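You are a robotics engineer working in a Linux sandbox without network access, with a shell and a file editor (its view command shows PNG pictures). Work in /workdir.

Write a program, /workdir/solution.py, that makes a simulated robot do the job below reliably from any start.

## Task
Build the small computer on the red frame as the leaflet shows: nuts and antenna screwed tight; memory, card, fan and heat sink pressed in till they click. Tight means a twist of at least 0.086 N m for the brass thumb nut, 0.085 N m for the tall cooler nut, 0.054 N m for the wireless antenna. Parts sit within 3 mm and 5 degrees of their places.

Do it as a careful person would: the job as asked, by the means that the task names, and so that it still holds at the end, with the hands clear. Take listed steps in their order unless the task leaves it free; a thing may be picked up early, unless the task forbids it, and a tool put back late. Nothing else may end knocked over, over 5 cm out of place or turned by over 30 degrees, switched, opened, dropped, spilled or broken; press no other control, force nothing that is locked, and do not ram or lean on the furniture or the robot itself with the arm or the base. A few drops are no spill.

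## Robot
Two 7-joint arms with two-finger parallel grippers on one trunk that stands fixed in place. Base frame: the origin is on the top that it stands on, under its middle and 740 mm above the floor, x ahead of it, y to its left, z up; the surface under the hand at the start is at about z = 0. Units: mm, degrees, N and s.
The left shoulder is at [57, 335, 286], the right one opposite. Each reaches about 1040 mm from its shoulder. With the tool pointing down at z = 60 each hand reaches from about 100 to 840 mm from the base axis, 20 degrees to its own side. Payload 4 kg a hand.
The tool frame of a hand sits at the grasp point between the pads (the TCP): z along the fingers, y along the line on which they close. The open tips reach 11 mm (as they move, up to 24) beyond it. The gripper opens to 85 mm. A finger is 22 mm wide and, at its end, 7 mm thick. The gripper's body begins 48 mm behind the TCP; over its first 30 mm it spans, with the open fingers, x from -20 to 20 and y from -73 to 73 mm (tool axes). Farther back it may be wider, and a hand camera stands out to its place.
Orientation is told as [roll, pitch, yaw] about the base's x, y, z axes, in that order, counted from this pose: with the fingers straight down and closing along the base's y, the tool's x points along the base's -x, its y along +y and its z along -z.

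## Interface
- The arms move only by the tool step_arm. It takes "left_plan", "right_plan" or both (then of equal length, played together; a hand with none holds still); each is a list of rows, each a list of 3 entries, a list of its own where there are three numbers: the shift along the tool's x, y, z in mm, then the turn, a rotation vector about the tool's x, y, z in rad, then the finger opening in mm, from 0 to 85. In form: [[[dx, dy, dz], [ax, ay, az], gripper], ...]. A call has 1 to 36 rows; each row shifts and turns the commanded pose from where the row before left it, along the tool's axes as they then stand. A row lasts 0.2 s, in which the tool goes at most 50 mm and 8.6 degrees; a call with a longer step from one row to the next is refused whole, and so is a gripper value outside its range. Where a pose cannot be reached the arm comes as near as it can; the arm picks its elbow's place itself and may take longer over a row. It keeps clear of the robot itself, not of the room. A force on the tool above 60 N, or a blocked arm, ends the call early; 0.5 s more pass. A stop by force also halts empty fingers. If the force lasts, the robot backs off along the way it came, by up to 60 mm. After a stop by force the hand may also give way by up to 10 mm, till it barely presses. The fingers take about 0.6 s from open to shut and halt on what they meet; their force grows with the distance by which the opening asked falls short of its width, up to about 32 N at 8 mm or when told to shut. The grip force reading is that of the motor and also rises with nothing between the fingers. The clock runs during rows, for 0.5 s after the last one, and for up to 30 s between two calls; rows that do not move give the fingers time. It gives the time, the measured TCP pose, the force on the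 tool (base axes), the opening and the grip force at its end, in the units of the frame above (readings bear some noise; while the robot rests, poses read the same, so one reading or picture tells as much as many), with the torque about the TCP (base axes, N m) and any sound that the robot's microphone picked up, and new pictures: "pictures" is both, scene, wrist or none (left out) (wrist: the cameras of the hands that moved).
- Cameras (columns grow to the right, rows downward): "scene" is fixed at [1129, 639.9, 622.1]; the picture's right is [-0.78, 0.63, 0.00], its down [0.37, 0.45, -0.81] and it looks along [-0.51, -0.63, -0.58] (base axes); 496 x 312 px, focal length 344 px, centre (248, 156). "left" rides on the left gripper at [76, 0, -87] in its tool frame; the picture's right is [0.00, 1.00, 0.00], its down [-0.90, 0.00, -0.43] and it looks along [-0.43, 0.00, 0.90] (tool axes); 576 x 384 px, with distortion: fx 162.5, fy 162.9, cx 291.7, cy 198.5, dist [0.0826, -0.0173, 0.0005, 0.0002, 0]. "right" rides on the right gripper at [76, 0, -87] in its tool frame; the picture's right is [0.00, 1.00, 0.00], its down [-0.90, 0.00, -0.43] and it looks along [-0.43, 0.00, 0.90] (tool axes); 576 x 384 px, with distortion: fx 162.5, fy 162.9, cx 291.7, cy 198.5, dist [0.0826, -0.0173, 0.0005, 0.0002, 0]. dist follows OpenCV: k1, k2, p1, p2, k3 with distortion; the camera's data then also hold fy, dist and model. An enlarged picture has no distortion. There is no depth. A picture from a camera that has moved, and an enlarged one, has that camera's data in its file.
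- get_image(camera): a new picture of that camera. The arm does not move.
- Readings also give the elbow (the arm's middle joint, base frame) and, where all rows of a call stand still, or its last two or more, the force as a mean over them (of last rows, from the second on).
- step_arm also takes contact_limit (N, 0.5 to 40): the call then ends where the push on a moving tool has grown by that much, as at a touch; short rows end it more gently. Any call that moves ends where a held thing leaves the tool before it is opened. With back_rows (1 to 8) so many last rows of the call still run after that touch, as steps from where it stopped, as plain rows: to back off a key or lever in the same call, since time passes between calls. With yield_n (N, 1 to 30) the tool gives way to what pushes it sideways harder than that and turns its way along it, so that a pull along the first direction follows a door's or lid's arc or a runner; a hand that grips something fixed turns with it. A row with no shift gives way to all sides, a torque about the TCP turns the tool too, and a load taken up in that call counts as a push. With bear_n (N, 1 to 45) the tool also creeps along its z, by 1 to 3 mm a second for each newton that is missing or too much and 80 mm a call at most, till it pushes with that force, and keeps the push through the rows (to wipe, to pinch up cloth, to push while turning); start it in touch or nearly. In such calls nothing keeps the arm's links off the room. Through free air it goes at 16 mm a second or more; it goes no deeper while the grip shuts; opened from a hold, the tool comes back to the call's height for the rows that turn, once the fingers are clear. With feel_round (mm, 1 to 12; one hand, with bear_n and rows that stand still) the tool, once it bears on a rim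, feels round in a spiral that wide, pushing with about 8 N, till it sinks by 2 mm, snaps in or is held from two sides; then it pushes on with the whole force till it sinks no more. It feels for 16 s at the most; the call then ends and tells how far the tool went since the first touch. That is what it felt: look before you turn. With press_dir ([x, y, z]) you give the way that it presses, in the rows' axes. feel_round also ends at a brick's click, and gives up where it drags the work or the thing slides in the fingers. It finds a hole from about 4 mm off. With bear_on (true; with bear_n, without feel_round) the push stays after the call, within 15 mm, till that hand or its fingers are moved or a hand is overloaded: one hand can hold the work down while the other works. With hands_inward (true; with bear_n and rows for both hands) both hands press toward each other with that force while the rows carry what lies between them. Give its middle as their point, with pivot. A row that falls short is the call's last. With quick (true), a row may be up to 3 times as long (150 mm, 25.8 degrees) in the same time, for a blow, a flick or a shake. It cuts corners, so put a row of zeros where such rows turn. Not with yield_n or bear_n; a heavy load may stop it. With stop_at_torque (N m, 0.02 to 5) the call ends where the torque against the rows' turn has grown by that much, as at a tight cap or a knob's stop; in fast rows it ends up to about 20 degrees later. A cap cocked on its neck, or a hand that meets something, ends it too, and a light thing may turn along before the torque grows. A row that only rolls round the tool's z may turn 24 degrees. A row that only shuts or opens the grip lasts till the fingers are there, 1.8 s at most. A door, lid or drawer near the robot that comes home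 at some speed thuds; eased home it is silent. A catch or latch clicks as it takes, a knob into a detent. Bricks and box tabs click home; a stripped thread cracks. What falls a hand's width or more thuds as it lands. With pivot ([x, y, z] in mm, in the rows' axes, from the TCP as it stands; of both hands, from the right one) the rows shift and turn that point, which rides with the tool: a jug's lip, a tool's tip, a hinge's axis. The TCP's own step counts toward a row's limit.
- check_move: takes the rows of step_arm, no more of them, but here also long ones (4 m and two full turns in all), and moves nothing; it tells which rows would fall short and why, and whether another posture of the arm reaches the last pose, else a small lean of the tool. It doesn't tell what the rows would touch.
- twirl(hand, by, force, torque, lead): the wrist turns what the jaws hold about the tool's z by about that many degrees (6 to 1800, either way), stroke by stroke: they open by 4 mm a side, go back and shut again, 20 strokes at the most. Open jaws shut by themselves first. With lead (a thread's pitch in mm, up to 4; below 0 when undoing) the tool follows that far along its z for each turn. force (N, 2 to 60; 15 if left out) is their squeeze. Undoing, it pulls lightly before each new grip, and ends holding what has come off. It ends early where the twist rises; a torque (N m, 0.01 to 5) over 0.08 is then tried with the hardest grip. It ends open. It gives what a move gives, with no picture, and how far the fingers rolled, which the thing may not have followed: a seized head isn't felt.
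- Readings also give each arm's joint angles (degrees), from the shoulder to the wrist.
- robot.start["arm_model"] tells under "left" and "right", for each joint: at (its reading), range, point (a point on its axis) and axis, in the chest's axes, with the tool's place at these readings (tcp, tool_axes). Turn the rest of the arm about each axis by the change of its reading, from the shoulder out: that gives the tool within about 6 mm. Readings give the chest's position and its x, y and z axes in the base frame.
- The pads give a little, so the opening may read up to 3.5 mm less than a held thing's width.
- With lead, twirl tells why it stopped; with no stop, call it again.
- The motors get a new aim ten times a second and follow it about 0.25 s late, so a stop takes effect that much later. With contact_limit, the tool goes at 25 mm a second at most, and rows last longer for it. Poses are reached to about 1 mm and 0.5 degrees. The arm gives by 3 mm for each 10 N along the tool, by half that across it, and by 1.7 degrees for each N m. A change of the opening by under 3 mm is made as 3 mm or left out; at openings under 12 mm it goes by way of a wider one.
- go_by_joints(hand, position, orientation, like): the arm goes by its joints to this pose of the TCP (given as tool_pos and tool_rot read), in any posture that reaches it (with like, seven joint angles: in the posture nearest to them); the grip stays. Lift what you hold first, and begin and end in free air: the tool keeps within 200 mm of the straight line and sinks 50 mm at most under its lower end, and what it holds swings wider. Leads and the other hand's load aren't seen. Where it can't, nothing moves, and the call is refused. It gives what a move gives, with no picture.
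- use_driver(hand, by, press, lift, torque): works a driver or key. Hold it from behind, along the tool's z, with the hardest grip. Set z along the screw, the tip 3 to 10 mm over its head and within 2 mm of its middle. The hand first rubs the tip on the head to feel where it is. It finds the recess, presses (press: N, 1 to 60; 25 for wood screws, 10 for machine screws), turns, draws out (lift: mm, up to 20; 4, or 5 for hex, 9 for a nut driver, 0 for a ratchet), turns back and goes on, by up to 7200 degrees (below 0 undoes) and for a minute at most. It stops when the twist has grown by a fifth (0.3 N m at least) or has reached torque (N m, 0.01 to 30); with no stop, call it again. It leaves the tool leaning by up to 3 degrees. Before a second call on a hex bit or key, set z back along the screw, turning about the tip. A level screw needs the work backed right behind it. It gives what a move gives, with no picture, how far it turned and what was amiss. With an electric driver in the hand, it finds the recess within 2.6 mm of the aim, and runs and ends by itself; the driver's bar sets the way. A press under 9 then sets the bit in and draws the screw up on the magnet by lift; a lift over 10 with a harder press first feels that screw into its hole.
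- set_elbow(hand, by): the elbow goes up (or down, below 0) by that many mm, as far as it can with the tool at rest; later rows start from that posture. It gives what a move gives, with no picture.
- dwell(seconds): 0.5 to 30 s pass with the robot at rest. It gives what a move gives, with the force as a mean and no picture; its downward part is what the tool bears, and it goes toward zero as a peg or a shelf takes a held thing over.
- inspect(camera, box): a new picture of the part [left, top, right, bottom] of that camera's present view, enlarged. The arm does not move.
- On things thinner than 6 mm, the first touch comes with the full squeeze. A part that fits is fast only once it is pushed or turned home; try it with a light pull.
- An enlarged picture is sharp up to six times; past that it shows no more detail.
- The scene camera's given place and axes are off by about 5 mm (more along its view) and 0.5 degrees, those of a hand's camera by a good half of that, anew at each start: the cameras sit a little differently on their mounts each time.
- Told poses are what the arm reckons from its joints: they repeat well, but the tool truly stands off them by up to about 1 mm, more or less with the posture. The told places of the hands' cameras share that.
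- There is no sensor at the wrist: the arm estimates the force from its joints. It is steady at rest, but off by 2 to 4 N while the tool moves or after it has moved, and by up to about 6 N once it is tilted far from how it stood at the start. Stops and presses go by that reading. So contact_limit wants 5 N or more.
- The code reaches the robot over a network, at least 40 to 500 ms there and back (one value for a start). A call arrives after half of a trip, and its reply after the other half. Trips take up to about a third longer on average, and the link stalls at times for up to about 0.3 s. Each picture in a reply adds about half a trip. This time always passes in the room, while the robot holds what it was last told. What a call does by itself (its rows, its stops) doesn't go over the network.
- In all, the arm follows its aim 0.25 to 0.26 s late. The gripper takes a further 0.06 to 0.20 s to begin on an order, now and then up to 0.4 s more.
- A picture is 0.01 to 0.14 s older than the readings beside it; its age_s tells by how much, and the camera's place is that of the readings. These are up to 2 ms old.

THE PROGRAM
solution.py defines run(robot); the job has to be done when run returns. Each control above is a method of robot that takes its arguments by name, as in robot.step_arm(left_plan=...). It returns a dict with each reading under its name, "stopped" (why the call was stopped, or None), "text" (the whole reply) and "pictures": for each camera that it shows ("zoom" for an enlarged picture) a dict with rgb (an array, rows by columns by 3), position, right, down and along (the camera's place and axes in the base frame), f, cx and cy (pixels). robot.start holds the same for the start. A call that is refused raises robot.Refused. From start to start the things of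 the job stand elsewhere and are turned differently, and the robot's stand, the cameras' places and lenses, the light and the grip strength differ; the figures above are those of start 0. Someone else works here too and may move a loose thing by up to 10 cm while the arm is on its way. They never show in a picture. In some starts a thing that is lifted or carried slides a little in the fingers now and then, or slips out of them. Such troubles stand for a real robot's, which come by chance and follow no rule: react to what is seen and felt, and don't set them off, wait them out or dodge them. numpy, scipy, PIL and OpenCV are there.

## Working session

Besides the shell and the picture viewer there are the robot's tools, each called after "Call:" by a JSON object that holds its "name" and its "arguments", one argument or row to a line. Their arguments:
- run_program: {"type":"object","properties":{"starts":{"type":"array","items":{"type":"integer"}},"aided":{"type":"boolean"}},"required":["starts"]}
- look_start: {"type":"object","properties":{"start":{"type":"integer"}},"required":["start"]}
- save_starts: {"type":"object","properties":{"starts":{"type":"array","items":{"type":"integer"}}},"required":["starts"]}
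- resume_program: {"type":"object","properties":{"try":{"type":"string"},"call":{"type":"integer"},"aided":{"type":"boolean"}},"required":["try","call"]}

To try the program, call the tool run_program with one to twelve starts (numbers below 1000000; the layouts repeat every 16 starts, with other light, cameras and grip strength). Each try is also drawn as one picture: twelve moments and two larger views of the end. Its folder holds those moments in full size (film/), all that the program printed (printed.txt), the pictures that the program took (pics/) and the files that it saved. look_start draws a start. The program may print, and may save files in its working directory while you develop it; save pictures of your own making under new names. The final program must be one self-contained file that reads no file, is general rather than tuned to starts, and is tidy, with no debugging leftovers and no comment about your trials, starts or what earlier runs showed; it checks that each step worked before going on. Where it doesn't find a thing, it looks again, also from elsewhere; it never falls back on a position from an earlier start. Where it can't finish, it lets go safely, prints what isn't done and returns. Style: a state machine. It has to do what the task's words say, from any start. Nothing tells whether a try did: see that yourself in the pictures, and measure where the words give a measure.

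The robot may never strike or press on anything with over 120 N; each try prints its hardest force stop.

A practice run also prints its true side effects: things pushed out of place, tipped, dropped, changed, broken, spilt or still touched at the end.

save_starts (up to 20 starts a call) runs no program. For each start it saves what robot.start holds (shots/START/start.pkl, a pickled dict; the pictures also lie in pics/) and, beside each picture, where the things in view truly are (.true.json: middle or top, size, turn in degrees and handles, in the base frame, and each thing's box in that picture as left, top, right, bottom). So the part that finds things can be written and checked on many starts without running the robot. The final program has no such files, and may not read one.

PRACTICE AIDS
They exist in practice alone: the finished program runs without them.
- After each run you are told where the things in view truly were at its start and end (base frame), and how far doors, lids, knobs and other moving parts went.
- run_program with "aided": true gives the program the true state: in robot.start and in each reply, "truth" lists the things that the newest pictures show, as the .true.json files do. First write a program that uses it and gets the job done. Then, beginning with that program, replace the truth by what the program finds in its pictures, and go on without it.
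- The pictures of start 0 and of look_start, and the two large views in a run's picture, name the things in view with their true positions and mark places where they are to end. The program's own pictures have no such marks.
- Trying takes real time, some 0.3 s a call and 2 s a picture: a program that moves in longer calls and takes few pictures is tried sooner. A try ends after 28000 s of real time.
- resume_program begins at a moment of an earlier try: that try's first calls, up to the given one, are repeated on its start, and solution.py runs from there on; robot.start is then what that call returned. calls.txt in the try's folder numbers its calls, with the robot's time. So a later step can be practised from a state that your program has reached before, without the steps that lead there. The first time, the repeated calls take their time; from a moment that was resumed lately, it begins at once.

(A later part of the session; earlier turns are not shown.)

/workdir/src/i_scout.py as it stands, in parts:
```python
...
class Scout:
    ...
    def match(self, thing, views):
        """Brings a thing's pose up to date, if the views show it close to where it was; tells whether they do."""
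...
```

```bash
cd /workdir && python3 lg.py 018_start61 141 150 a | cut -c1-150; cat > t66.py <<'E'
import re,glob,numpy as np
# tilt of the tool at the end of nominally upright creeps
for f in sorted(glob.glob('runs/018*/log.txt')):
    st='';out=[]
    for l in open(f):
        if l.startswith('=='): st=l.split()[1]
        m=re.match(r"#(\d+) .*step_ (.) \d+ \{'contact_limit': 7\} (\[.*?\]) (\[.*?\])",l)
        if m and st=='screw': out.append('%s%s'%(m[2],eval(m[4])[:2]))
    print(f[5:16],*out)
E
python3 t66.py
```

```text
#141 t261 r 12 [601.0 -142.7 106.0] [-0.3 0.0 -160.7] F [-0.6 1.3 0.8] w 85.3 J7 -9.3
#143 t264 r 13 [605.6 -131.3 106.5] [-0.1 -0.2 119.4] F [-0.5 0.2 -0.9] w 85.3 J7 -78.5
 ALIGN True pic 66 sup 0.75 by [-0.4 1.2 0.1] frame [685.4 -64.5 0.1 -0.2] err [0.7 0.1] foot +0.1 yaw +0.0 tilt 0/0
 MATCH brass thumb nut True pic 66 0.83 [610.1 -139.6 39 ] err [0.1 0.4] foot +1.0 yaw +0.0 tilt 0/0
== screw brass thumb nut t264
#145 t269 r 12 [400.1 -499.7 331.5] [0.0 -0.1 154.3] F [0.4 0.2 0.6] w 85.3 J7 1.8
#146 t274 l 18 [610.0 -137.8 78.6] [1.2 -0.2 -120.4] F [0.9 -0.4 -1.2] w 22.9 J7 -102.6
 ALIGN True pic 68 sup 0.82 by [-0.4 -0.2 -0.1] frame [685.1 -64.9 0 -0.3] err [0.5 -0.2] foot +0.0 yaw -0.1 tilt 0/0
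#148 t276 l 6 cl7} [610.4 -137.7 56.8] [1.2 -0.2 -120.4] F [-0.8 0.5 0.2] w 22.9 J7 -102.8
== set_back brass thumb nut t276 the fingers met something
== recover brass thumb nut t276
#149 t282 l 27 [655.9 -14.8 230.3] [-4.5 0.1 59.4] F [-3.0 -0.5 0.0] w 22.9 J7 81.4
 ALIGN True pic 69 sup 0.92 by [-0.2 0.1 -0.2] frame [685.1 -64.7 -0.2 -0.1] err [0.5 -0.1] foot -0.2 yaw +0.1 tilt 0/0
== locate brass thumb nut t282
018_start48 r[0.1, -0.1]
018_start50 r[-0.2, 0.2] l[1.5, -0.4] r[0.0, -0.1] l[0.0, -0.1] l[1.7, -0.4]
018_start51 l[1.6, -0.3] l[9.9, -2.0] r[-0.1, 0.1] l[-0.1, 0.1] r[0.0, 0.1]
018_start53 l[1.3, -0.4] l[9.9, -1.7] r[0.0, -0.1] l[0.0, 0.0] r[-0.1, 0.0]
018_start54 r[-0.1, 0.0] r[-0.1, 0.0] r[0.0, 0.0] l[-0.1, 0.1] r[-0.2, 0.0]
018_start59 l[1.4, -0.4] l[9.7, -1.7]
018_start60 l[0.1, 0.0] l[-0.3, 0.0] l[-0.3, -0.1] l[-0.2, 0.1] l[-0.2, 0.4]
018_start61 l[1.2, -0.2] l[9.3, -1.8] r[0.1, 0.1] l[-0.1, -0.1] r[0.0, -0.3]
018_start63 l[0.0, 0.1] l[0.1, -0.1] l[0.2, 0.1] l[-0.1, 0.1] l[0.0, 0.1]
```

```bash
cd /workdir && wc -l src/*.py && cat src/j_build.py
```

```text
   299 src/a_geom.py
   292 src/b_shapes.py
   186 src/c_view.py
   267 src/d_tint.py
   160 src/d_trace.py
   254 src/e_arm.py
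   185 src/f_kinds.py
   306 src/g_plan.py
    98 src/h_find.py
   325 src/i_scout.py
   331 src/j_build.py
  2703 total


# --------------------------------------------------------------------------
# The state machine.
# --------------------------------------------------------------------------

class Builder:
    """Each state is a method that does one thing, checks it and returns the next state; a setback leads to recover()."""

    MOST_STATES = 600
    MOST_SETBACKS = 10      # in one step

    def __init__(self, robot):
        self.robot, self.bench = robot, Bench()
        self.crew = Crew(robot, self.bench)
        self.scout = Scout(robot, self.crew, self.bench)
        self.steps, self.arm = list(STEPS), self.crew.arms[0]
        self.part = self.leg = self.failed = None
        self.setbacks = self.turned = 0

    def run(self):
        state = self.prepare
        for _ in range(self.MOST_STATES):
            try:
                state = state()
            except (Trouble, self.robot.Refused) as trouble:
                state = self.set_back(state, trouble)
            if state is None:
                break
        self.finish()

    @property
    def step(self):
        return self.steps[0]

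    def planner(self):
        return Planner(self.bench, self.crew, self.part, self.step)

    # -- finding the next part

    def prepare(self):
        for arm in self.crew.arms:
            arm.unwind()
        self.scout.find_frame()
        return self.survey

    def survey(self):
        self.scout.survey()
        return self.choose

    def choose(self):
        if not self.steps:
            return None
        parts = [thing for thing in self.bench.loose if thing.kind is self.step.kind]
        if not parts:
            self.part = None
            raise Trouble('it is nowhere to be seen')
        seat = self.bench.seat(self.step)[:3, 3]
        self.part, self.turned = min(parts, key=lambda part: np.linalg.norm(part.middle - seat)), 0
        return self.locate

    def locate(self):
        if self.scout.locate(self.part):
            self.scout.check_neighbours(self.part)
            return self.pick
        self.bench.loose.remove(self.part)
        self.part = None
        raise Trouble('it is gone from where it was')

    # -- picking it up and taking it along

    def pick(self):
        part = self.part
        arm, part.pose, grip = self.planner().pick()
        self.arm = arm
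        self.crew.travel(arm, arm.off(part.pose @ grip.poses[0], part), slack(grip.widths[0]))
        if not self.scout.confirm(part, arm.look_at(part.corners, 15)):
            raise Trouble('it is not where it was')
        goal = part.pose @ grip.poses[0]
        self.take(arm, grip, arm.off(goal, part), goal)
        lifted = arm.within_reach(raised(arm.aim, 18), arm.REACH + 2)
        if arm.move(lifted, step=5, contact_limit=22):
            self.let_go(arm)
            raise Trouble('it does not come up')
        return self.carry

    def take(self, arm, grip, *way):
        """Brings the open fingers round the part and shuts them."""
        if arm.creep(*way) > 2.5:
            raise Trouble('the fingers met something')
        arm.grip(0)
        if not -4.5 < arm.opening - grip.widths[0] < 2.5:
            arm.grip(slack(max(grip.widths[0], arm.opening)))
            raise Trouble('the fingers did not shut on it')
        # The fingers centre and square the part across their faces; along them it stays where it was.
        arm.load = Load(self.part, grip, nudged(np.eye(4), gap(np.eye(4), inverse(arm.pose) @ way[-1]) * (1, 0, 1, 0, 1, 0)) @ inverse(grip.poses[0]))
        self.check_load(arm, arm.look_at(self.part.corners, 15))

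    def check_load(self, arm, view):
        """Tells whether the part is still held as it was meant to be; if not, the grip is taken as it now is."""
        load = arm.load
        self.scout.follow(load, view)
        distance, angle = apart(inverse(load.pose), load.grip.poses[0])
        if distance < 3 and angle < 4:
            return True
        load.grip = Grips(inverse(load.pose)[None], load.grip.widths, load.grip.costs)
        return False

    def carry(self):
        load = self.arm.load
        self.leg = self.planner().next_leg(self.arm, load.grip, 40 * (load.misses >= 2))
        return {'seat': self.line_up, 'rest': self.put_down, 'pass': self.pass_on}[self.leg.end]

    def put_down(self):
        arm, pose = self.arm, self.leg.pose
        self.crew.travel(arm, raised(pose, 14) @ inverse(arm.load.pose))
        if not self.check_load(arm, arm.look_at(self.part.corners, 15)):
            return self.carry
        arm.creep(raised(pose, -4) @ inverse(arm.load.pose))
        if self.part.pose[2, 3] > pose[2, 3] + 4:
            raise Trouble('something is in the way')
        self.let_go(arm)
        return self.locate

    def pass_on(self):
        giver, taker, part, grip = self.arm, self.crew.other(self.arm), self.part, self.leg.grip
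        self.crew.travel(giver, self.leg.pose @ inverse(giver.load.pose))
        if not self.check_load(giver, giver.look_at(part.corners, 15)):
            return self.carry
        try:
            self.crew.cross(taker, part.pose @ grip.poses[0] @ shift(0, 0, -90), slack(grip.widths[0], 12))
            taker.go(part.pose @ grip.poses[0] @ shift(0, 0, -40), step=20, rest=1)
            if not self.scout.confirm(part, taker.look_at(part.corners, 15), (1, 1, 1, 0.2, 0.2, 0.2)):
                raise Trouble('the other hand does not see it')
            goal = part.pose @ grip.poses[0]
            self.take(taker, grip, goal @ shift(0, 0, -35), goal)
        except Trouble:
            taker.load = None
            taker.grip(slack(grip.widths[0], 12))
            taker.move(taker.aim @ shift(0, 0, -90), step=20)
            raise
        width, giver.load, self.arm = giver.load.grip.widths[0], None, taker
        giver.grip(slack(width))
        giver.go(giver.aim @ shift(0, 0, -70), step=20)
        self.crew.park(giver)
        self.check_load(taker, taker.look_at(part.corners, 15))
        return self.carry

    def let_go(self, arm):
        width, arm.load = arm.load.grip.widths[0], None
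        arm.grip(slack(width))
        arm.go(arm.off(arm.aim, self.part), step=12)

    # -- putting it in

    def holding(self, pose):
        """The tool's pose that puts the held part at this pose over its seat."""
        seat = self.bench.seat(self.step)
        twin = at_height(inverse(seat) @ self.leg.pose, 0)
        return self.arm.within_reach(seat @ pose @ twin @ inverse(self.arm.load.pose), Arm.REACH + 3)

    def height(self):
        """How far the part is over its seat."""
        return self.part.pose[2, 3] - self.bench.seat(self.step)[2, 3]

    def line_up(self):
        arm, step, part = self.arm, self.step, self.part
        self.crew.travel(arm, self.holding(shift((step.mouth + 30) * Z)))
        for lower in (True, False):
            view = arm.look_at(np.vstack([part.corners, part.corners - self.height() * Z]), 40)
            if not self.check_load(arm, view):
                return self.carry
            if not self.scout.align([view], self.bench.seat(step)[:3, 3], self.bench.host(step)):
                raise Trouble('the frame is not where it was')
            if lower:
                arm.go(self.holding(shift((step.mouth + 5) * Z)), step=12, rest=2)
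        return self.seat

    def seat(self):
        arm, step = self.arm, self.step
        arm.heard.clear()
        arm.load.misses += 1
        if step.snug:
            self.ease_in()
        else:
            arm.go(self.holding(shift((step.mouth + 2.5) * Z)), rest=1)
        arm.creep(self.holding(shift((step.rest - 3.5) * Z)), step=1.6)
        lead_in = step.mouth - step.rest
        if self.height() > step.rest + min(0.5 * lead_in, 2.2):
            felt = arm.feel_round()
            if self.height() > step.rest + (min(0.85 * lead_in, 4) if felt else min(0.65 * lead_in, 3)):
                raise Trouble('it does not go in')
        if step.thread and self.height() < step.rest - 2.8:
            raise Trouble('it went down beside its thread')
        for force in (20, 25) if step.press_at else ():
            if not self.clicked:
                arm.push(force)
        self.let_go(arm)
        return self.mount if step.press_at and self.clicked else self.verify

    def ease_in(self):
        arm, relief = self.arm, self.bench.relief(self.part)
        ways = np.array([[self.holding(pose) for pose in self.step.easing(way)] for way in (1, -1)])
        deepest = ways[:, 20]
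        way = ways[np.argmin(np.minimum(arm.effort(deepest), 20) + relief.cramp(deepest, np.repeat(arm.load.grip.widths, 2)))]
        arm.go(raised(way[0], 2), step=8, rest=1)
        if arm.move(*way, contact_limit=16):
            raise Trouble('it catches on the rim')

    @property
    def clicked(self):
        return any(re.search('snap|click', sound) for sound in self.arm.heard)

    def verify(self):
        part, step = self.part, self.step
        views = self.scout.examine(part)
        if not self.scout.align(views, part.middle, self.bench.host(step)):
            raise Trouble('the frame is not where it was')
        if not self.scout.match(part, views):
            raise Trouble('it is not to be seen in its place')
        aside, over, angle = part.kind.offset(part.pose, self.bench.seat(step))
        if aside > 2.2 or over > step.rest + 2.2 or angle > (12 if step.thread else 3.5):
            raise Trouble(f'it sits {aside:.1f} mm aside, {over:.1f} mm high and {angle:.0f} degrees off')
        return self.screw if step.thread else self.press if step.press_at else self.mount

    def press(self):
        """Presses a part home from above with the shut fingers."""
        arm, part = self.arm, self.part
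        poses = np.array([arm.aimed(carry(part.pose, self.step.press_at), tip_reach(0), roll) for roll in range(-120, 121, 30)])
        pose = poses[np.argmax(np.minimum(self.bench.relief(part).headroom(poses, hand_skin(0.0, 0.0), 3), 6) - arm.effort(poses))]
        self.crew.travel(arm, arm.within_reach(raised(pose, 14), arm.REACH + 2), 0)
        arm.heard.clear()
        arm.creep(raised(pose, -6))
        for force in (24, 32, 42):
            if not self.clicked:
                arm.push(force)
        arm.go(raised(pose, 14))
        if not self.clicked:
            raise Trouble('it does not click')
        return self.mount

    def screw(self):
        """Runs a nut most of the way down in long strokes, and tightens it by feel."""
        step, thread, part = self.step, self.step.thread, self.part
        middle = (thread.tips + thread.top) / 2

        def grasp(arm, roll):
            return arm.aimed(carry(self.bench.seat(step), middle * Z), tip_reach(thread.width) - middle + thread.tips, roll)

        arm = self.arm = min(self.crew.arms, key=lambda arm: angle_between(grasp(arm, 0)[:3, 2], -Z) + 2 * (arm is not self.arm))
        self.crew.travel(arm, arm.off(grasp(arm, -100), part), slack(thread.width))
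        if not self.scout.align([arm.look_at(part.corners, 45)], part.middle):
            raise Trouble('the frame is not where it was')
        if arm.creep(arm.off(grasp(arm, -100), part), grasp(arm, -100)) > 2.5:
            raise Trouble('the fingers met something')
        free_run = 360 * step.rest / thread.pitch - 350
        for _ in range(12):
            degrees = min(160 - arm.roll, free_run - self.turned)
            if degrees > 20:
                self.turned += degrees
                arm.stroke(degrees, arm.roll + degrees + (160 if free_run - self.turned > 20 else 60), thread.width, thread.pitch)
        stops = 0
        for _ in range(6):
            arm.go(grasp(arm, arm.posture(arm.aim)[3]), step=5)
            self.turned += 1
            stops = (stops + 1) * arm.twirl(by=720, force=15, torque=thread.torque, lead=thread.pitch)
            if stops == 2:
                arm.go(arm.off(arm.aim, part), step=12)
                return self.mount
        raise Trouble('it does not get tight')

    def mount(self):
        part, step = self.part, self.steps.pop(0)
        seat = self.bench.seat(step)
        part.pose = seat if step.thread or step.press_at else at_height(part.shape.levelled(part.pose), seat[2, 3])
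        self.bench.loose.remove(part)
        self.bench.mounted.append(part)
        self.part, self.setbacks = None, 0
        return self.choose

    # -- when something goes wrong

    def set_back(self, state, trouble):
        self.setbacks += 1
        print(f'{self.step.kind.name}, {state.__name__}: {trouble}')
        if state != self.recover:
            self.failed = state
        if isinstance(trouble, Dropped):
            self.arm.load = None
            floor = self.bench.relief(self.part).heights(self.part.middle)
            self.part.pose = self.part.shape.rested(self.part.pose, float(floor))
        return self.recover if self.setbacks <= self.MOST_SETBACKS else None

    def recover(self):
        arm, failed = self.arm, self.failed
        if not arm.load and not arm.asked:
            arm.grip(slack(arm.opening))
        if failed in (self.line_up, self.seat, self.verify, self.press, self.screw):
            self.scout.check_frame(arm)
        if arm.load:
            return self.carry
        if failed == self.prepare:
            return self.prepare
        if self.part is None:
            return self.survey
        return self.screw if self.turned else self.locate

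    def finish(self):
        """Puts down what is still held, takes the hands away and tells what isn't done."""
        for action in (self.unload, *(partial(self.crew.park, arm) for arm in (self.arm, self.crew.other(self.arm)))):
            try:
                action()
            except (Trouble, self.robot.Refused) as trouble:
                print(f'while finishing: {trouble}')
        left = [step.kind.name for step in self.steps]
        print('Not done: ' + ', '.join(left) + '.' if left else 'The computer is built.')

    def unload(self):
        arm, part = self.arm, self.part
        if arm.load:
            points, room = self.bench.clearings
            free = self.bench.relief(part).heights(points, part.shape.radius) <= MAT_TOP
            spot = points[np.argmax(np.minimum(room, part.shape.radius + 30) * free - np.linalg.norm(points - part.middle, axis=1) / 50)]
            pose = part.shape.rested(shift(spot - part.middle) @ part.pose, spot[2])
            self.crew.travel(arm, arm.within_reach(raised(pose, 30) @ inverse(arm.load.pose)))
            arm.creep(raised(arm.aim, -45))
            self.let_go(arm)


def run(robot):
    Builder(robot).run()
```

```bash
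cd /workdir && cat src/e_arm.py
```

```text
# --------------------------------------------------------------------------
# The arms.
# --------------------------------------------------------------------------

class Trouble(Exception):
    """A step didn't work out."""


class Dropped(Trouble):
    """The held thing is no longer between the fingers."""


@dataclass
class Load:
    """A part in a hand: the grip that was meant, its pose in the tool's frame, the marks that it showed when it was
    taken, and how often it has missed its seat since."""
    part: object
    grip: object
    pose: np.ndarray
    marks: np.ndarray = None
    misses: int = 0


class Arm:
    """One arm with its gripper and its camera."""

    UPPER, FORE, WRIST = 420.8, 314.4, 309.5    # shoulder to elbow, elbow to wrist, wrist to TCP
    REACH = 728.0                               # shoulder to wrist, with the elbow still a little bent
    GIVE = np.array([0.15, 0.15, 0.3])          # mm for each newton, along the tool's axes
    MOUNT = shift(76.35, 0, -87.25) @ turn(Y, -25.5) @ turn(Z, 90)      # the camera, as told, in the tool's frame

    def __init__(self, robot, name):
        self.robot, self.name = robot, name
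        self.side = 1 if name == 'left' else -1
        start = robot.start
        self.shoulder = np.add(start['chest position'], start['arm_model'][name]['point'][1])
        self.heard, self.load, self.asked = [], None, 85.0
        self.lens, self.mount_error, self.tones = View(start['pictures'][name]), np.eye(4), None
        self.anchor, self.bias = np.zeros((2, 3))       # added to the places told of the camera and of the tool
        self.note(start)
        self.resync()
        self.rest_pose = self.posed((400, 500 * self.side, 330), -Z, 0)

    # -- readings

    def note(self, reply):
        position, angles = reply[self.name + '_tool_pos'], reply[self.name + '_tool_rot']
        self.pose = shift(position + self.bias)
        self.pose[:3, :3] = Rotation.from_euler('xyz', angles, degrees=True).as_matrix() @ DOWNWARD[:3, :3]
        self.opening = reply[self.name + '_grip_width']
        self.force = np.array(reply[self.name + '_force'])
        self.roll = self.side * reply[self.name + '_joint angles'][6]
        self.time, self.said = reply['time'], reply['text']
        self.heard += re.findall(r'heard: (.*)', self.said)
        if self.load:
            self.load.part.pose = self.pose @ self.load.pose

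    def resync(self):
        self.aim, self.samples = self.pose, 1

    # -- reach

    def limbs(self, poses):
        """Where the elbow, held up, and the wrist are."""
        wrist = poses[..., :3, 3] - self.WRIST * poses[..., :3, 2]
        stretch = np.linalg.norm(wrist - self.shoulder, axis=-1, keepdims=True)
        way = (wrist - self.shoulder) / stretch
        along = np.minimum((stretch ** 2 + self.FORE ** 2 - self.UPPER ** 2) / (2 * stretch), self.FORE)
        return wrist - along * way + np.sqrt(np.maximum(self.FORE ** 2 - along ** 2, 0)) * unit(Z - way[..., 2:] * way), wrist

    def posture(self, poses):
        """The wrist's distance from the shoulder and the angles of its three joints; at a roll of 0 the camera is outermost."""
        elbow, wrist = self.limbs(poses)
        forearm, axis = unit(wrist - elbow), poses[..., :3, 2]
        hinge = unit(np.cross(forearm, axis))
        return (np.linalg.norm(wrist - self.shoulder, axis=-1), angle_about(forearm, unit(np.cross(Z, wrist - self.shoulder)), hinge),
                angle_between(forearm, axis), angle_about(axis, hinge, -poses[..., :3, 1]))

    def effort(self, poses, lift=0.0):
        """How awkward these poses are; infinite where the arm can't take them or rise from them by the lift."""
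        stretch, twist, bend, roll = self.posture(raised(poses, lift))
        elbow, wrist = self.limbs(poses)
        able = ((stretch > 265) & (stretch <= self.REACH) & (np.abs(twist) < 110) & (bend > 12) & (bend < 110) & (np.abs(roll) < 150)
                & (self.side * wrist[..., 1] > -290) & (self.side * poses[..., 1, 3] > -300))
        excess = [(stretch - 700) / 40, (np.abs(roll) - 100) / 50, (40 - bend) / 25, (np.abs(twist) - 70) / 40]
        return np.where(able, (np.maximum(excess, 0) ** 2).sum(0), np.inf)

    def posed(self, position, axis, roll):
        pose = axes_pose(position, np.cross(axis, np.subtract(position, self.shoulder)), axis)
        return pose @ turn(Z, roll - self.posture(pose)[3])

    def within_reach(self, pose, limit=REACH - 2):
        """The pose, leaning outward about the TCP as far as is needed to reach it."""
        leans = np.arange(0, 50, 0.5)[:, None] * unit(np.cross(pose[:3, 3] - self.shoulder, Z))
        wrists = pose[:3, 3] - self.WRIST * Rotation.from_rotvec(leans, degrees=True).apply(pose[:3, 2].copy())
        return nudged(pose, np.r_[0, 0, 0, leans[np.maximum(np.linalg.norm(wrists - self.shoulder, axis=1), limit).argmin()]])

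    def aimed(self, point, back, roll):
        """The tool pointing at a point from so far back, as upright as the arm can hold it."""
        axis = self.within_reach(self.posed(point + back * Z, -Z, roll))[:3, 2]
        return self.posed(point - back * axis, axis, roll)

    def off(self, pose, part, spare=8.0):
        """The tool's pose, drawn up along its fingers' faces till their tips are over the part."""
        way = unit(Z - pose[2, 1] * pose[:3, 1])
        lowest = carry(pose, box_corners(((-11, -20, 0), (11, 20, 25.5))))[:, 2].min()
        return self.within_reach(shift(way / way[2] * max(part.corners[:, 2].max() + spare - lowest, spare)) @ pose, self.REACH + 2)

    def sweep(self, start, end):
        """Poses from start to end, along which the hand rolls the way that its last joint allows."""
        first, last = self.posture(start)[3], self.posture(end)[3]
        first -= 360 * round((first - self.roll) / 360)
        count = 1 + int(max(abs(last - first) / 16, apart(start, end)[0] / 45, angle_between(start[:3, 2], end[:3, 2]) / 12))
        poses = []
        for share in np.arange(1, count) / count:
            between = start + share * (end - start)
            poses.append(self.within_reach(self.posed(between[:3, 3], unit(between[:3, 2]), first + share * (last - first))))
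        return poses + [end]

    # -- moves

    def rows(self, poses, step):
        """Rows through the poses; a number among them is the fingers' opening from there on."""
        rows, here = [], self.aim
        for goal in poses:
            if np.ndim(goal) == 0:
                self.asked = float(goal)
                continue
            distance, angle = apart(here, goal)
            count = int(np.ceil(max(distance / step, angle / 8.4) - 1e-4))
            stride = gap(here, goal) / max(count, 1)
            for _ in range(count):
                axes = here[:3, :3].T
                rows.append([(axes @ stride[:3]).tolist(), np.radians(axes @ stride[3:]).tolist(), self.asked])
                here = nudged(here, stride)
        return rows

    def rest_rows(self, count):
        return [[[0, 0, 0], [0, 0, 0], self.asked]] * count

    def roll_rows(self, degrees, advance=0.0):
        count = max(1, int(np.ceil(abs(degrees) / 23.5)))
        return [[[0, 0, advance / count], [0, 0, np.radians(degrees / count)], self.asked]] * count

    def play(self, rows, **options):
        """Runs rows; returns why they were cut short, or None."""
        for first in range(0, len(rows), 36):
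            reply = self.robot.step_arm(**{self.name + '_plan': rows[first:first + 36]}, **options)
            self.note(reply)
            if reply['stopped']:
                self.resync()
            if self.load and ('left the tool' in self.said or self.opening < self.load.grip.widths[0] - 5):
                raise Dropped('it slipped out of the fingers')
            if reply['stopped']:
                return reply['stopped']
        return None

    def move(self, *poses, step=46.0, rest=0, **options):
        """Goes through the poses in straight lines; returns why it was cut short, or None."""
        stopped = self.play(self.rows(poses, step) + self.rest_rows(rest), **options)
        distance, angle = apart(self.pose, poses[-1])
        if stopped or distance > 3 or angle > 2:
            self.resync()
        else:
            # The rows count from the commanded pose, which the readings show only to within the joints' play.
            self.samples = min(self.samples + 1, 3)
            self.aim = nudged(poses[-1], gap(poses[-1], self.pose) / self.samples)
        return stopped

    def go(self, *poses, **options):
        """A move through free air, which has to arrive."""
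        stopped = self.move(*poses, **options)
        if not stopped and 3 < apart(self.pose, poses[-1])[0] < 30:
            stopped = self.move(poses[-1], step=15, rest=2)
        distance, angle = apart(self.pose, poses[-1])
        if stopped or distance > 6 or angle > 4:
            raise Trouble(f'the {self.name} arm did not arrive ({stopped or "out of reach"})')

    def creep(self, *poses, step=4.5):
        """Goes slowly till it arrives or touches something; returns the way that is left."""
        if self.move(*poses, step=step, contact_limit=7) and apart(self.pose, poses[-1])[0] > 1.5:
            self.move(poses[-1], step=min(step, 3), contact_limit=9)
        return apart(self.pose, poses[-1])[0]

    def push(self, force, **options):
        """Pushes straight down with this force, from a touch, and lets up again; returns what the robot said of it."""
        stopped = self.play(self.rest_rows(10), bear_n=force, press_dir=(-self.pose[2, :3]).tolist(), **options)
        said = self.said
        self.resync()
        if not stopped:
            self.aim = self.pose @ shift(-force * self.GIVE * self.pose[2, :3])
            self.move(self.pose, step=3)
        return said

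    def feel_round(self):
        """Lets what is held sink into an opening that it has just missed; tells whether it was felt to be in."""
        return 'held from two sides' in self.push(8, feel_round=3)

    def grip(self, opening):
        self.asked = float(np.clip(opening, 0, 85))
        self.play(self.rest_rows(3))

    def stroke(self, degrees, back, width, pitch):
        """Turns what is between the fingers, following its thread, lets go of it and rolls back."""
        advance, self.asked = pitch * degrees / 360, width - 2
        rows = self.rest_rows(2) + self.roll_rows(degrees, advance) + self.rest_rows(2)
        self.asked = slack(width)
        stopped = self.play(rows + self.rest_rows(2) + self.roll_rows(-back, -advance) + self.rest_rows(1))
        self.resync()
        if stopped:
            raise Trouble(f'the turning was stopped ({stopped})')

    def twirl(self, **options):
        """Tells whether the twist rose to the torque that was asked for."""
        self.note(self.robot.twirl(hand=self.name, **options))
        self.resync()
        self.asked = min(self.opening, 85.0)
        return 'rose to the torque' in self.said

    def unwind(self):
        """Goes by the joints to a plain posture, elbow up, at the arm's own side."""
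        goal = self.rest_pose
        angles = Rotation.from_matrix(goal[:3, :3] @ DOWNWARD[:3, :3]).as_euler('xyz', degrees=True)
        like = [-self.side * heading(goal[:3, 3] - self.shoulder), 10, 0, 90, 0, 80, 0]
        try:
            self.note(self.robot.go_by_joints(hand=self.name, position=goal[:3, 3].tolist(), orientation=angles.tolist(), like=like))
            self.resync()
        except self.robot.Refused:
            self.go(*self.sweep(self.aim, goal))

    # -- pictures

    def look(self, box):
        picture = self.robot.inspect(camera=self.name, box=[round(v) for v in box])['pictures']['zoom']
        view = View({**picture, 'position': picture['position'] + self.anchor}, self.mount_error, self.tones, opening=self.opening)
        view.tool = view.told @ inverse(self.MOUNT)
        # The tool's readings stand a little off its camera's; they are brought into line with the pictures.
        miss = gap(self.pose, view.tool)[:3]
        self.bias, self.pose = self.bias + miss / 2, view.tool
        self.aim = shift(miss / 2) @ self.aim
        return view

    def look_at(self, points, margin=10.0):
        """An enlarged picture that takes in these points."""
        camera = self.pose @ self.MOUNT @ self.mount_error
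        pixels = self.lens.project(np.atleast_2d(points), camera)
        size = np.array([self.lens.width, self.lens.height])
        spare = margin * self.lens.focal[0] / np.linalg.norm(np.mean(np.atleast_2d(points), 0) - camera[:3, 3])
        low, high = np.clip(pixels.min(0) - spare, 0, size), np.clip(pixels.max(0) + spare, 0, size)
        half = size * np.clip(((high - low) / size).max(), 1 / 6, 0.8) / 2
        middle = np.clip((low + high) / 2, half, size - half)
        return self.look([*(middle - half), *(middle + half)])
```

```bash
cd /workdir && cat src/f_kinds.py src/h_find.py
```

```text
# --------------------------------------------------------------------------
# The parts, the ways to hold them, and the leaflet's steps.
# --------------------------------------------------------------------------

UPRIGHT = np.eye(4)
ON_SIDES = (turn(X, 90), turn(X, -90), turn(Y, 90), turn(Y, -90))
UPSIDE_DOWN = turn(X, 180)


@dataclass
class Grips:
    """Poses of the tool in a part's frame, with the widths that they span and how poor a hold each gives."""
    poses: np.ndarray
    widths: np.ndarray
    costs: np.ndarray

    def __getitem__(self, chosen):
        chosen = np.atleast_1d(chosen)
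        return Grips(self.poses[chosen], self.widths[chosen], self.costs[chosen])

    def __len__(self):
        return len(self.poses)


def slack(width, extra=8.0):
    """The opening with which the fingers pass by a part of this width."""
    return float(np.clip(width + extra, 14, 85))


@dataclass
class Pinch:
    """Two opposite faces of a box on a part, and places between them for the finger tips."""
    axis: int
    box: tuple
    tips: tuple
    step: float = 5.0

    def grips(self, shape):
        low, high = np.transpose(self.box)
        closing, width = np.eye(3)[self.axis], high[self.axis] - low[self.axis]
        first = np.eye(3)[(self.axis + 1) % 3]
        tips = list(self.tips)
        tips.insert(self.axis, [(low + high)[self.axis] / 2])
        poses = np.array([axes_pose(tip, closing, carry(turn(closing, angle), first)) @ shift(0, 0, -tip_reach(width))
                          for tip in itertools.product(*tips) for angle in np.arange(0, 360, self.step)])

        size = np.delete(high - low, self.axis)
        counts = np.insert(np.clip(size // 1.5, 8, 40).astype(int), self.axis, 1)
        face = list(itertools.product(*(np.linspace(a, b, 2 * count + 1)[1::2] for a, b, count in zip(low, high, counts))))
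        x, z = (np.float32(inverse(poses)[:, axis]) @ np.float32(np.c_[face, np.ones(len(face))]).T for axis in (0, 2))
        covered = (np.abs(x) < 11) & (np.abs(z - np.float32(tip_reach(width) - 19)) < 18.2)
        share = np.minimum(covered.mean(1) * size.prod() / min(0.8 * size.prod(), 15 * min(size.min(), 18)), 1)
        poses, share = poses[share > 0.45], share[share > 0.45]

        hand = np.vstack([points for points, _ in hand_skin(width + 1, width + 1)])
        free = ~within(poses, hand, shape.solids) & ~within(inverse(poses), shape.points[::3], hand_solids(slack(width))[6:], 3)
        poses, share = poses[free], share[free]
        costs = 5 * (1 - share) ** 2 + np.abs(carry(inverse(poses), shape.middle)[:, 0]) / 25
        return np.concatenate([poses, poses @ turn(Z, 180)]), np.full(2 * len(poses), width), np.tile(costs, 2)


@dataclass(eq=False)
class Kind:
    name: str
    shape: Shape
    turns: int                          # in so many places round its z it looks the same; 0: in all
    pinches: tuple
    rests: tuple = (UPRIGHT,)           # the stances in which it stays where it is put down
    levels: tuple = (MAT_TOP / 2,)      # about how high its foot may be at the start
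    holder: Shape = None                # what it stands in or on at the start
    topples: bool = False               # whether it is likely to be found lying

    @cached_property
    def grips(self):
        return Grips(*(np.concatenate(column) for column in zip(*(pinch.grips(self.shape) for pinch in self.pinches))))

    @property
    def stances(self):
        """All the ways in which it can lie."""
        sides = {0: ON_SIDES[:1], 1: ON_SIDES, 2: ON_SIDES[::2], 4: ON_SIDES[:1]}[self.turns]
        return (UPRIGHT, UPSIDE_DOWN) + sides

    def twins(self, pose, count=24):
        """The poses that can't be told from this one."""
        if self.turns:
            return np.array([pose @ turn(Z, 360 * k / self.turns) for k in range(self.turns)])
        return np.array([pose @ turn(Z, heading(pose[2]) + 360 * k / count) for k in range(count)])

    def offset(self, pose, place):
        """How far a pose is from a place: sideways, upward, and in degrees."""
        step = carry(inverse(place), carry(pose, self.shape.middle * (1, 1, 0))) - self.shape.middle * (1, 1, 0)
        angle = min(apart(twin, place)[1] for twin in self.twins(pose)) if self.turns else angle_between(pose[:3, 2], place[:3, 2])
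        return np.linalg.norm(step[:2]), step[2], angle


def barrel(radius, zs, tips):
    """The pinch across a round part."""
    return Pinch(1, ((-1, 1), (-radius, radius), zs), (np.arange(-4.5, 5, 1.5), tips))


LYING = (UPRIGHT, turn(Y, 90))
MOTHERBOARD = Kind('motherboard', BOARD, 1, (
    Pinch(1, (span(-2.5, 74), span(-74, 22), (1.6, 31.4)), ((0,), (11,))),), levels=(26,), holder=holder_shape(160, 130, 20, -20))
THUMB_NUT = Kind('brass thumb nut', thumb_nut_shape(), 0, (barrel(7.4, (4, 16), (3.5, 5, 6.5, 8, 9.5)),), LYING, (0, MAT_TOP), topples=True)
HEAT_SINK = Kind('heat sink', heat_sink_shape(), 2, tuple(
    Pinch(axis, ((-11, 11), (-11, 11), (0, 17)), ((-6, -3, 0, 3, 6), (3, 5, 7, 9, 11))) for axis in (0, 1)))
PROCESSOR = Kind('processor', processor_shape(), 1, tuple(
    Pinch(axis, ((-half, half), (-half, half), zs), ((0,), tips))
    for axis in (0, 1) for half, zs, tips in ((17.5, (1.4, 6), (2.6,)), (20, (0, 1.4), (-3, 4)))),
    levels=(MAT_TOP / 2, 16), holder=holder_shape(30, 30, 10, -10))
COOLER = Kind('cooler', cooler_shape(), 2, (
    Pinch(1, ((-27, 27), (-27, 27), (0, 26)), ((-12, 0, 12), (6, 10, 14, 18))),
    Pinch(2, ((-27, 27), (-27, 27), (0, 26)), ((0,), (-10, 10)), 15)))
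TALL_NUT = Kind('tall cooler nut', tall_nut_shape(), 0, (barrel(7, (20.3, 36), (12, 17, 22, 24.5, 27)),), LYING)
FAN = Kind('fan', fan_shape(), 4, (
    Pinch(1, ((-25, 25), (-25, 25), (0, 15)), ((-8, 0, 8), (2, 4, 6, 7.5, 9, 11, 13))),
    Pinch(2, ((-25, 25), (-25, 25), (0, 15)), ((-8, 8), (-14, 14)), 15)))
MEMORY = Kind('memory module', memory_shape(), 1, (
    Pinch(1, ((-66.5, 66.5), (-3.3, 3.3), (6, 37.2)), ((-15, 0, 15), (20, 23, 26))),
    Pinch(2, ((-64, 64), (-3, 3), (0, 37.2)), ((-45, -30, 0, 30, 45), (-2.5, 0, 2.5)))),
    ON_SIDES[:2], holder=holder_shape(143, 13, 12))
ANTENNA = Kind('antenna', antenna_shape(), 0, (barrel(6, (0, 31), (8, 12, 16, 20)),), LYING)
CARD = Kind('graphics card', card_shape(), 1, (
    Pinch(0, ((-8, 8), (-66, 66), (8, 60.7)), ((-12, 0, 12), (38, 44))),
    Pinch(2, ((-8, -2), (-41, 41), (0, 64)), ((-6, -3, 0, 4), (-32, 0, 32)))), ON_SIDES[2:], holder=holder_shape(30.5, 114, 7.3), topples=True)
DRIVE = Kind('drive', drive_shape(), 2, (
    Pinch(0, ((-3.3, 3.3), (-34.7, 34.7), (0, 99.8)), ((0,), (74, 80))),
    Pinch(1, ((-3.3, 3.3), (-34.7, 34.7), (0, 99.8)), ((-2.8, 0, 2.8), (30, 50, 74, 80)))),
    ON_SIDES[2:3], holder=holder_shape(15, 77, 14))
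SUPPLY = Kind('power supply', supply_shape(), 2, (
    Pinch(1, ((-49.6, 49.6), (-27, 27), (0, 39.6)), ((-20, 0, 20), (12, 18, 26))),
    Pinch(2, ((-49.6, 49.6), (-27, 27), (0, 39.6)), ((-20, 0, 20), (-8, 8)), 15)))

# The big ones come first: what has been found is left out of the search for the rest.
KINDS = (MOTHERBOARD, SUPPLY, CARD, DRIVE, MEMORY, COOLER, FAN, PROCESSOR, HEAT_SINK, THUMB_NUT, TALL_NUT, ANTENNA)


@dataclass
class Thread:
    pitch: float
    torque: float       # asked of the wrist, somewhat over what counts as tight
    width: float        # where the fingers turn it
    tips: float         # how far over its seat the finger tips stay
    top: float          # where the stretch that they touch ends


@dataclass
class Step:
    kind: Kind
    host: Kind          # the part that takes it; None for the frame
    seat: tuple         # its place on the host
    mouth: float        # how far over its seat it first meets the host
    rest: float = 0.0   # how far over its seat it stays before it is pressed or screwed home
    press_at: tuple = None
    thread: Thread = None
    snug: bool = False  # whether its bay leaves it next to no play lengthwise

    def easing(self, way):
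        """Poses over the seat by which a snug part dips one end into its bay, sets it against the wall there and comes
        level. It sways all the while, so as not to come to rest on the rim."""
        sizes = np.ptp(self.kind.shape.bounds, axis=0)[:2]
        along, tilt = way * np.eye(3)[sizes.argmax()], np.degrees(8 / sizes.max())
        across, end = np.cross(Z, along), along * sizes.max() / 2
        stages = np.array([(0, -1.5, -2.5, tilt), (17, 4.5, -2.5, tilt), (20, 4.5, 1.5, tilt), (33, 4.5, 1.5, 0), (34, 5, 0.5, 0)])
        depths, pushes, tilts = (np.interp(range(35), stages[:, 0], column) for column in stages.T[1:])
        return [shift(end + (self.mouth - depth) * Z + push * along + np.sin(k * np.pi / 2) * across) @ turn(across, tilt) @ shift(-end)
                for k, (depth, push, tilt) in enumerate(zip(depths, pushes, tilts))]


STEPS = (
    Step(MOTHERBOARD, None, (0, 0, BOARD_SEAT), 11.5),
    *(Step(THUMB_NUT, None, (x, y, BOARD_SEAT + 1.6), 9.5, 4.3, thread=Thread(0.7, 0.12, 14.8, 7.5, 16)) for x, y in POSTS[:2]),
    Step(HEAT_SINK, MOTHERBOARD, (36.2, -40, 1.9), 4.5, 1.0, press_at=(0, 0, 17)),
    Step(PROCESSOR, MOTHERBOARD, (-25, -5, 4.6), 3.0),
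    Step(COOLER, MOTHERBOARD, (-25, -5, 10.5), 17.0),
    *(Step(TALL_NUT, MOTHERBOARD, (x, -5, 12.8), 13.5, 4.9, thread=Thread(0.7, 0.12, 14, 25.5, 36)) for x in (15, -65)),
    Step(FAN, COOLER, (0, 0, 22.0), 4.5, 1.0, press_at=(0, 0, 15)),
    *(Step(MEMORY, MOTHERBOARD, (-12.9, y, 2.0), 7.0, 2.5, press_at=(0, 0, 37.2)) for y in (45.9, 69.9)),
    Step(ANTENNA, MOTHERBOARD, (-30.3, -74.6, 31.6), 8.0, 3.7, thread=Thread(1.3, 0.082, 12, 14, 31)),
    Step(CARD, MOTHERBOARD, (67, -10, 2.0), 7.5, 1.2, press_at=(-5, 0, 64)),
    *(Step(DRIVE, None, (x, 148, PLATE_TOP), 20.5, snug=True) for x in (82, 42)),
    Step(SUPPLY, None, (-42, 148, PLATE_TOP), 8.0, snug=True),
)


# --------------------------------------------------------------------------
# Finding the frame, the mat and the leaflet, and where the hands' cameras truly sit.
# --------------------------------------------------------------------------

def likeliest(likeness, poses, sigma, blur):
    """The best pose that can be reached from the best of these, and its score."""
    poses = np.array(poses)
    poses = distinct(poses, likeness(poses, blur, stride=2), likeness.shape, 2 * blur, 2, 2)
    poses, scores = climb(likeness, poses, np.array(sigma, float), np.geomspace(blur, 1.5, 7))
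    return poses[0], scores[0]


def scattered(pose, shape, xs, ys, yaws, zs=(0,)):
    """The pose, shifted by all of these and turned about the shape's middle."""
    steps = np.array(list(itertools.product(xs, ys, zs, (0,), (0,), yaws)), float)
    return list(jolted(np.tile(pose, (len(steps), 1, 1)), steps, shape.middle))


def spot_frame(views):
    """The frame's rough pose from wide pictures, or None."""
    poses, near = [], range(-45, 46, 15)
    for view in views:
        _, _, stats, middles = cv2.connectedComponentsWithStats((tint_map(view.hsv, 'red') > 128).astype(np.uint8))
        for point, pixels in zip(view.on_level(middles[1:], PLATE_TOP), stats[1:, cv2.CC_STAT_AREA]):
            if 12000 < pixels / view.scale(point) ** 2 < 90000:
                poses += scattered(shift((point - FRAME.middle) * (1, 1, 0)), FRAME, near, near, range(0, 360, 10))
    if not poses:
        return None
    pose, score = likeliest(Likeness(FRAME, views), poses, (10, 10, 0, 0, 0, 4), 10)
    return pose if score > 0.3 else None


def calibrate(frame, views, pad_view):
    """Fits a camera's mounting to the frame, seen from several sides, and to the finger pads.

    Returns the mounting's error, the frame's pose and the share of supported edges.
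    """
    near, seen = range(-20, 21, 10), []
    for view in views:
        pose = likeliest(Likeness(FRAME, [view]), scattered(frame, FRAME, near, near, (-4, 0, 4), near), (5, 5, 5, 0, 0, 2), 6)[0]
        seen.append(fit(FRAME, pose, [view], (9, 9, 9, 0.4, 0.4, 3), reaches=(6, 5, 4, 3, 2, 1.5))[0])
    # A first guess: the shift of the camera by which all views have the frame in one place on the table.
    slopes = np.vstack([np.c_[-view.told[:3, :3], np.eye(3, 2)] for view in views])
    x = np.linalg.lstsq(slopes, (carry(np.array(seen), FRAME.middle) - FRAME.middle * Z).ravel(), rcond=None)[0]
    error, support = shift(x[:3]), 0.0
    frame = shift(*x[3:], 0) @ turn(Z, heading(np.median(seen, 0)[:3, 0])) @ shift(-FRAME.middle * (1, 1, 0))
    for pad_views, height, reaches in (((), 0.1, (4, 3, 2.5, 2, 1.5, 1)), ((pad_view,), 1.0, (1.5, 1.2, 1, 0.7, 0.5, 0.4))):
        sightings = [Sighting(FRAME, view, lambda x, view=view: (nudged(frame, x[6:]), view.told @ nudged(error, x)))
                     for view in views]
        sightings += [Sighting(pads_shape(view.opening), view, lambda x, view=view: (view.tool, view.told @ nudged(error, x)),
                               fingers=False) for view in pad_views]
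        x, support = adjust(sightings, (3, 3, 6, 0.4, 0.4, 0.4, 5, 5, height, 0.1, 0.1, 1), reaches)
        error, frame = nudged(error, x), nudged(frame, x[6:])
    return error, frame, support


def ground_maps(pose, views, pitch):
    """A grid on the table round the pose, with maps of how well the views show mat at its points, and wood."""
    grid = carry(pose, np.stack(np.broadcast_arrays(*np.ogrid[-320:321:pitch, -640:641:pitch], MAT_TOP / 2), -1))
    shown, seen = np.zeros((2, *grid.shape[:2])), 0.1
    for view in views:
        pixels = view.project(grid)
        weight = view.holds(pixels) * (view.eye[2] / np.linalg.norm(grid - view.eye, axis=-1)) ** 6
        shown += [weight * sample(tint_map(view.hsv, name), pixels) / 255 for name in ('mat', 'wood')]
        seen += weight
    return grid, shown / seen


def find_mat(frame, views):
    """The pose of the mat that the frame stands on, and the share of it that shows."""
    found, cells = [], tuple(np.ptp(MAT.bounds, axis=0)[1::-1].astype(int) // 8)
    for yaw in range(-12, 13, 2):
        pose = shift(carry(frame, FRAME.middle * (1, 1, 0))) @ turn(Z, heading(frame[:3, 0]) + yaw)
        grid, (mat, wood) = ground_maps(pose, views, 8)
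        shares = cv2.blur(mat - wood, cells, borderType=cv2.BORDER_CONSTANT)
        pose[:2, 3] = grid.reshape(-1, 3)[shares.argmax(), :2]
        found.append((shares.max(), pose))
    share, pose = max(found, key=lambda item: item[0])
    return fit(MAT, pose, views, (6, 6, 0.1, 0.02, 0.02, 1), reaches=(12, 9, 6, 4, 3, 2))[0], share


def find_clearings(mat, views):
    """Points on the bare mat and on the table on the robot's side of it, and how far the ground is bare round each."""
    grid, maps = ground_maps(mat, views, 4)
    x, y, _ = np.moveaxis(carry(inverse(mat), grid), -1, 0)
    on_mat, before = ((np.abs(y) < MAT.bounds[1, 1]) & side for side in (np.abs(x) < MAT.bounds[1, 0], x < MAT.bounds[0, 0]))
    room = sum(4 * cv2.distanceTransform(np.uint8(where & (shows > 0.3)), cv2.DIST_L2, 5) for where, shows in zip((on_mat, before), maps))
    grid[..., 2] = MAT_TOP * on_mat
    chosen = ((room > 12) & (x > MAT.bounds[0, 0] - 90))[::3, ::3]
    return grid[::3, ::3][chosen], room[::3, ::3][chosen]


def find_leaflet(mat, views):
    """The pose of the leaflet, which stands between the mat and the robot, and its score."""
    poses = scattered(shift(mat[:3, 3]), LEAFLET_MARGIN, range(-400, -159, 12), range(-360, 361, 24), range(-20, 21, 5))
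    return likeliest(Likeness(LEAFLET_MARGIN, views, ground='wood'), poses, (8, 20, 0, 0, 0, 3), 8)
```

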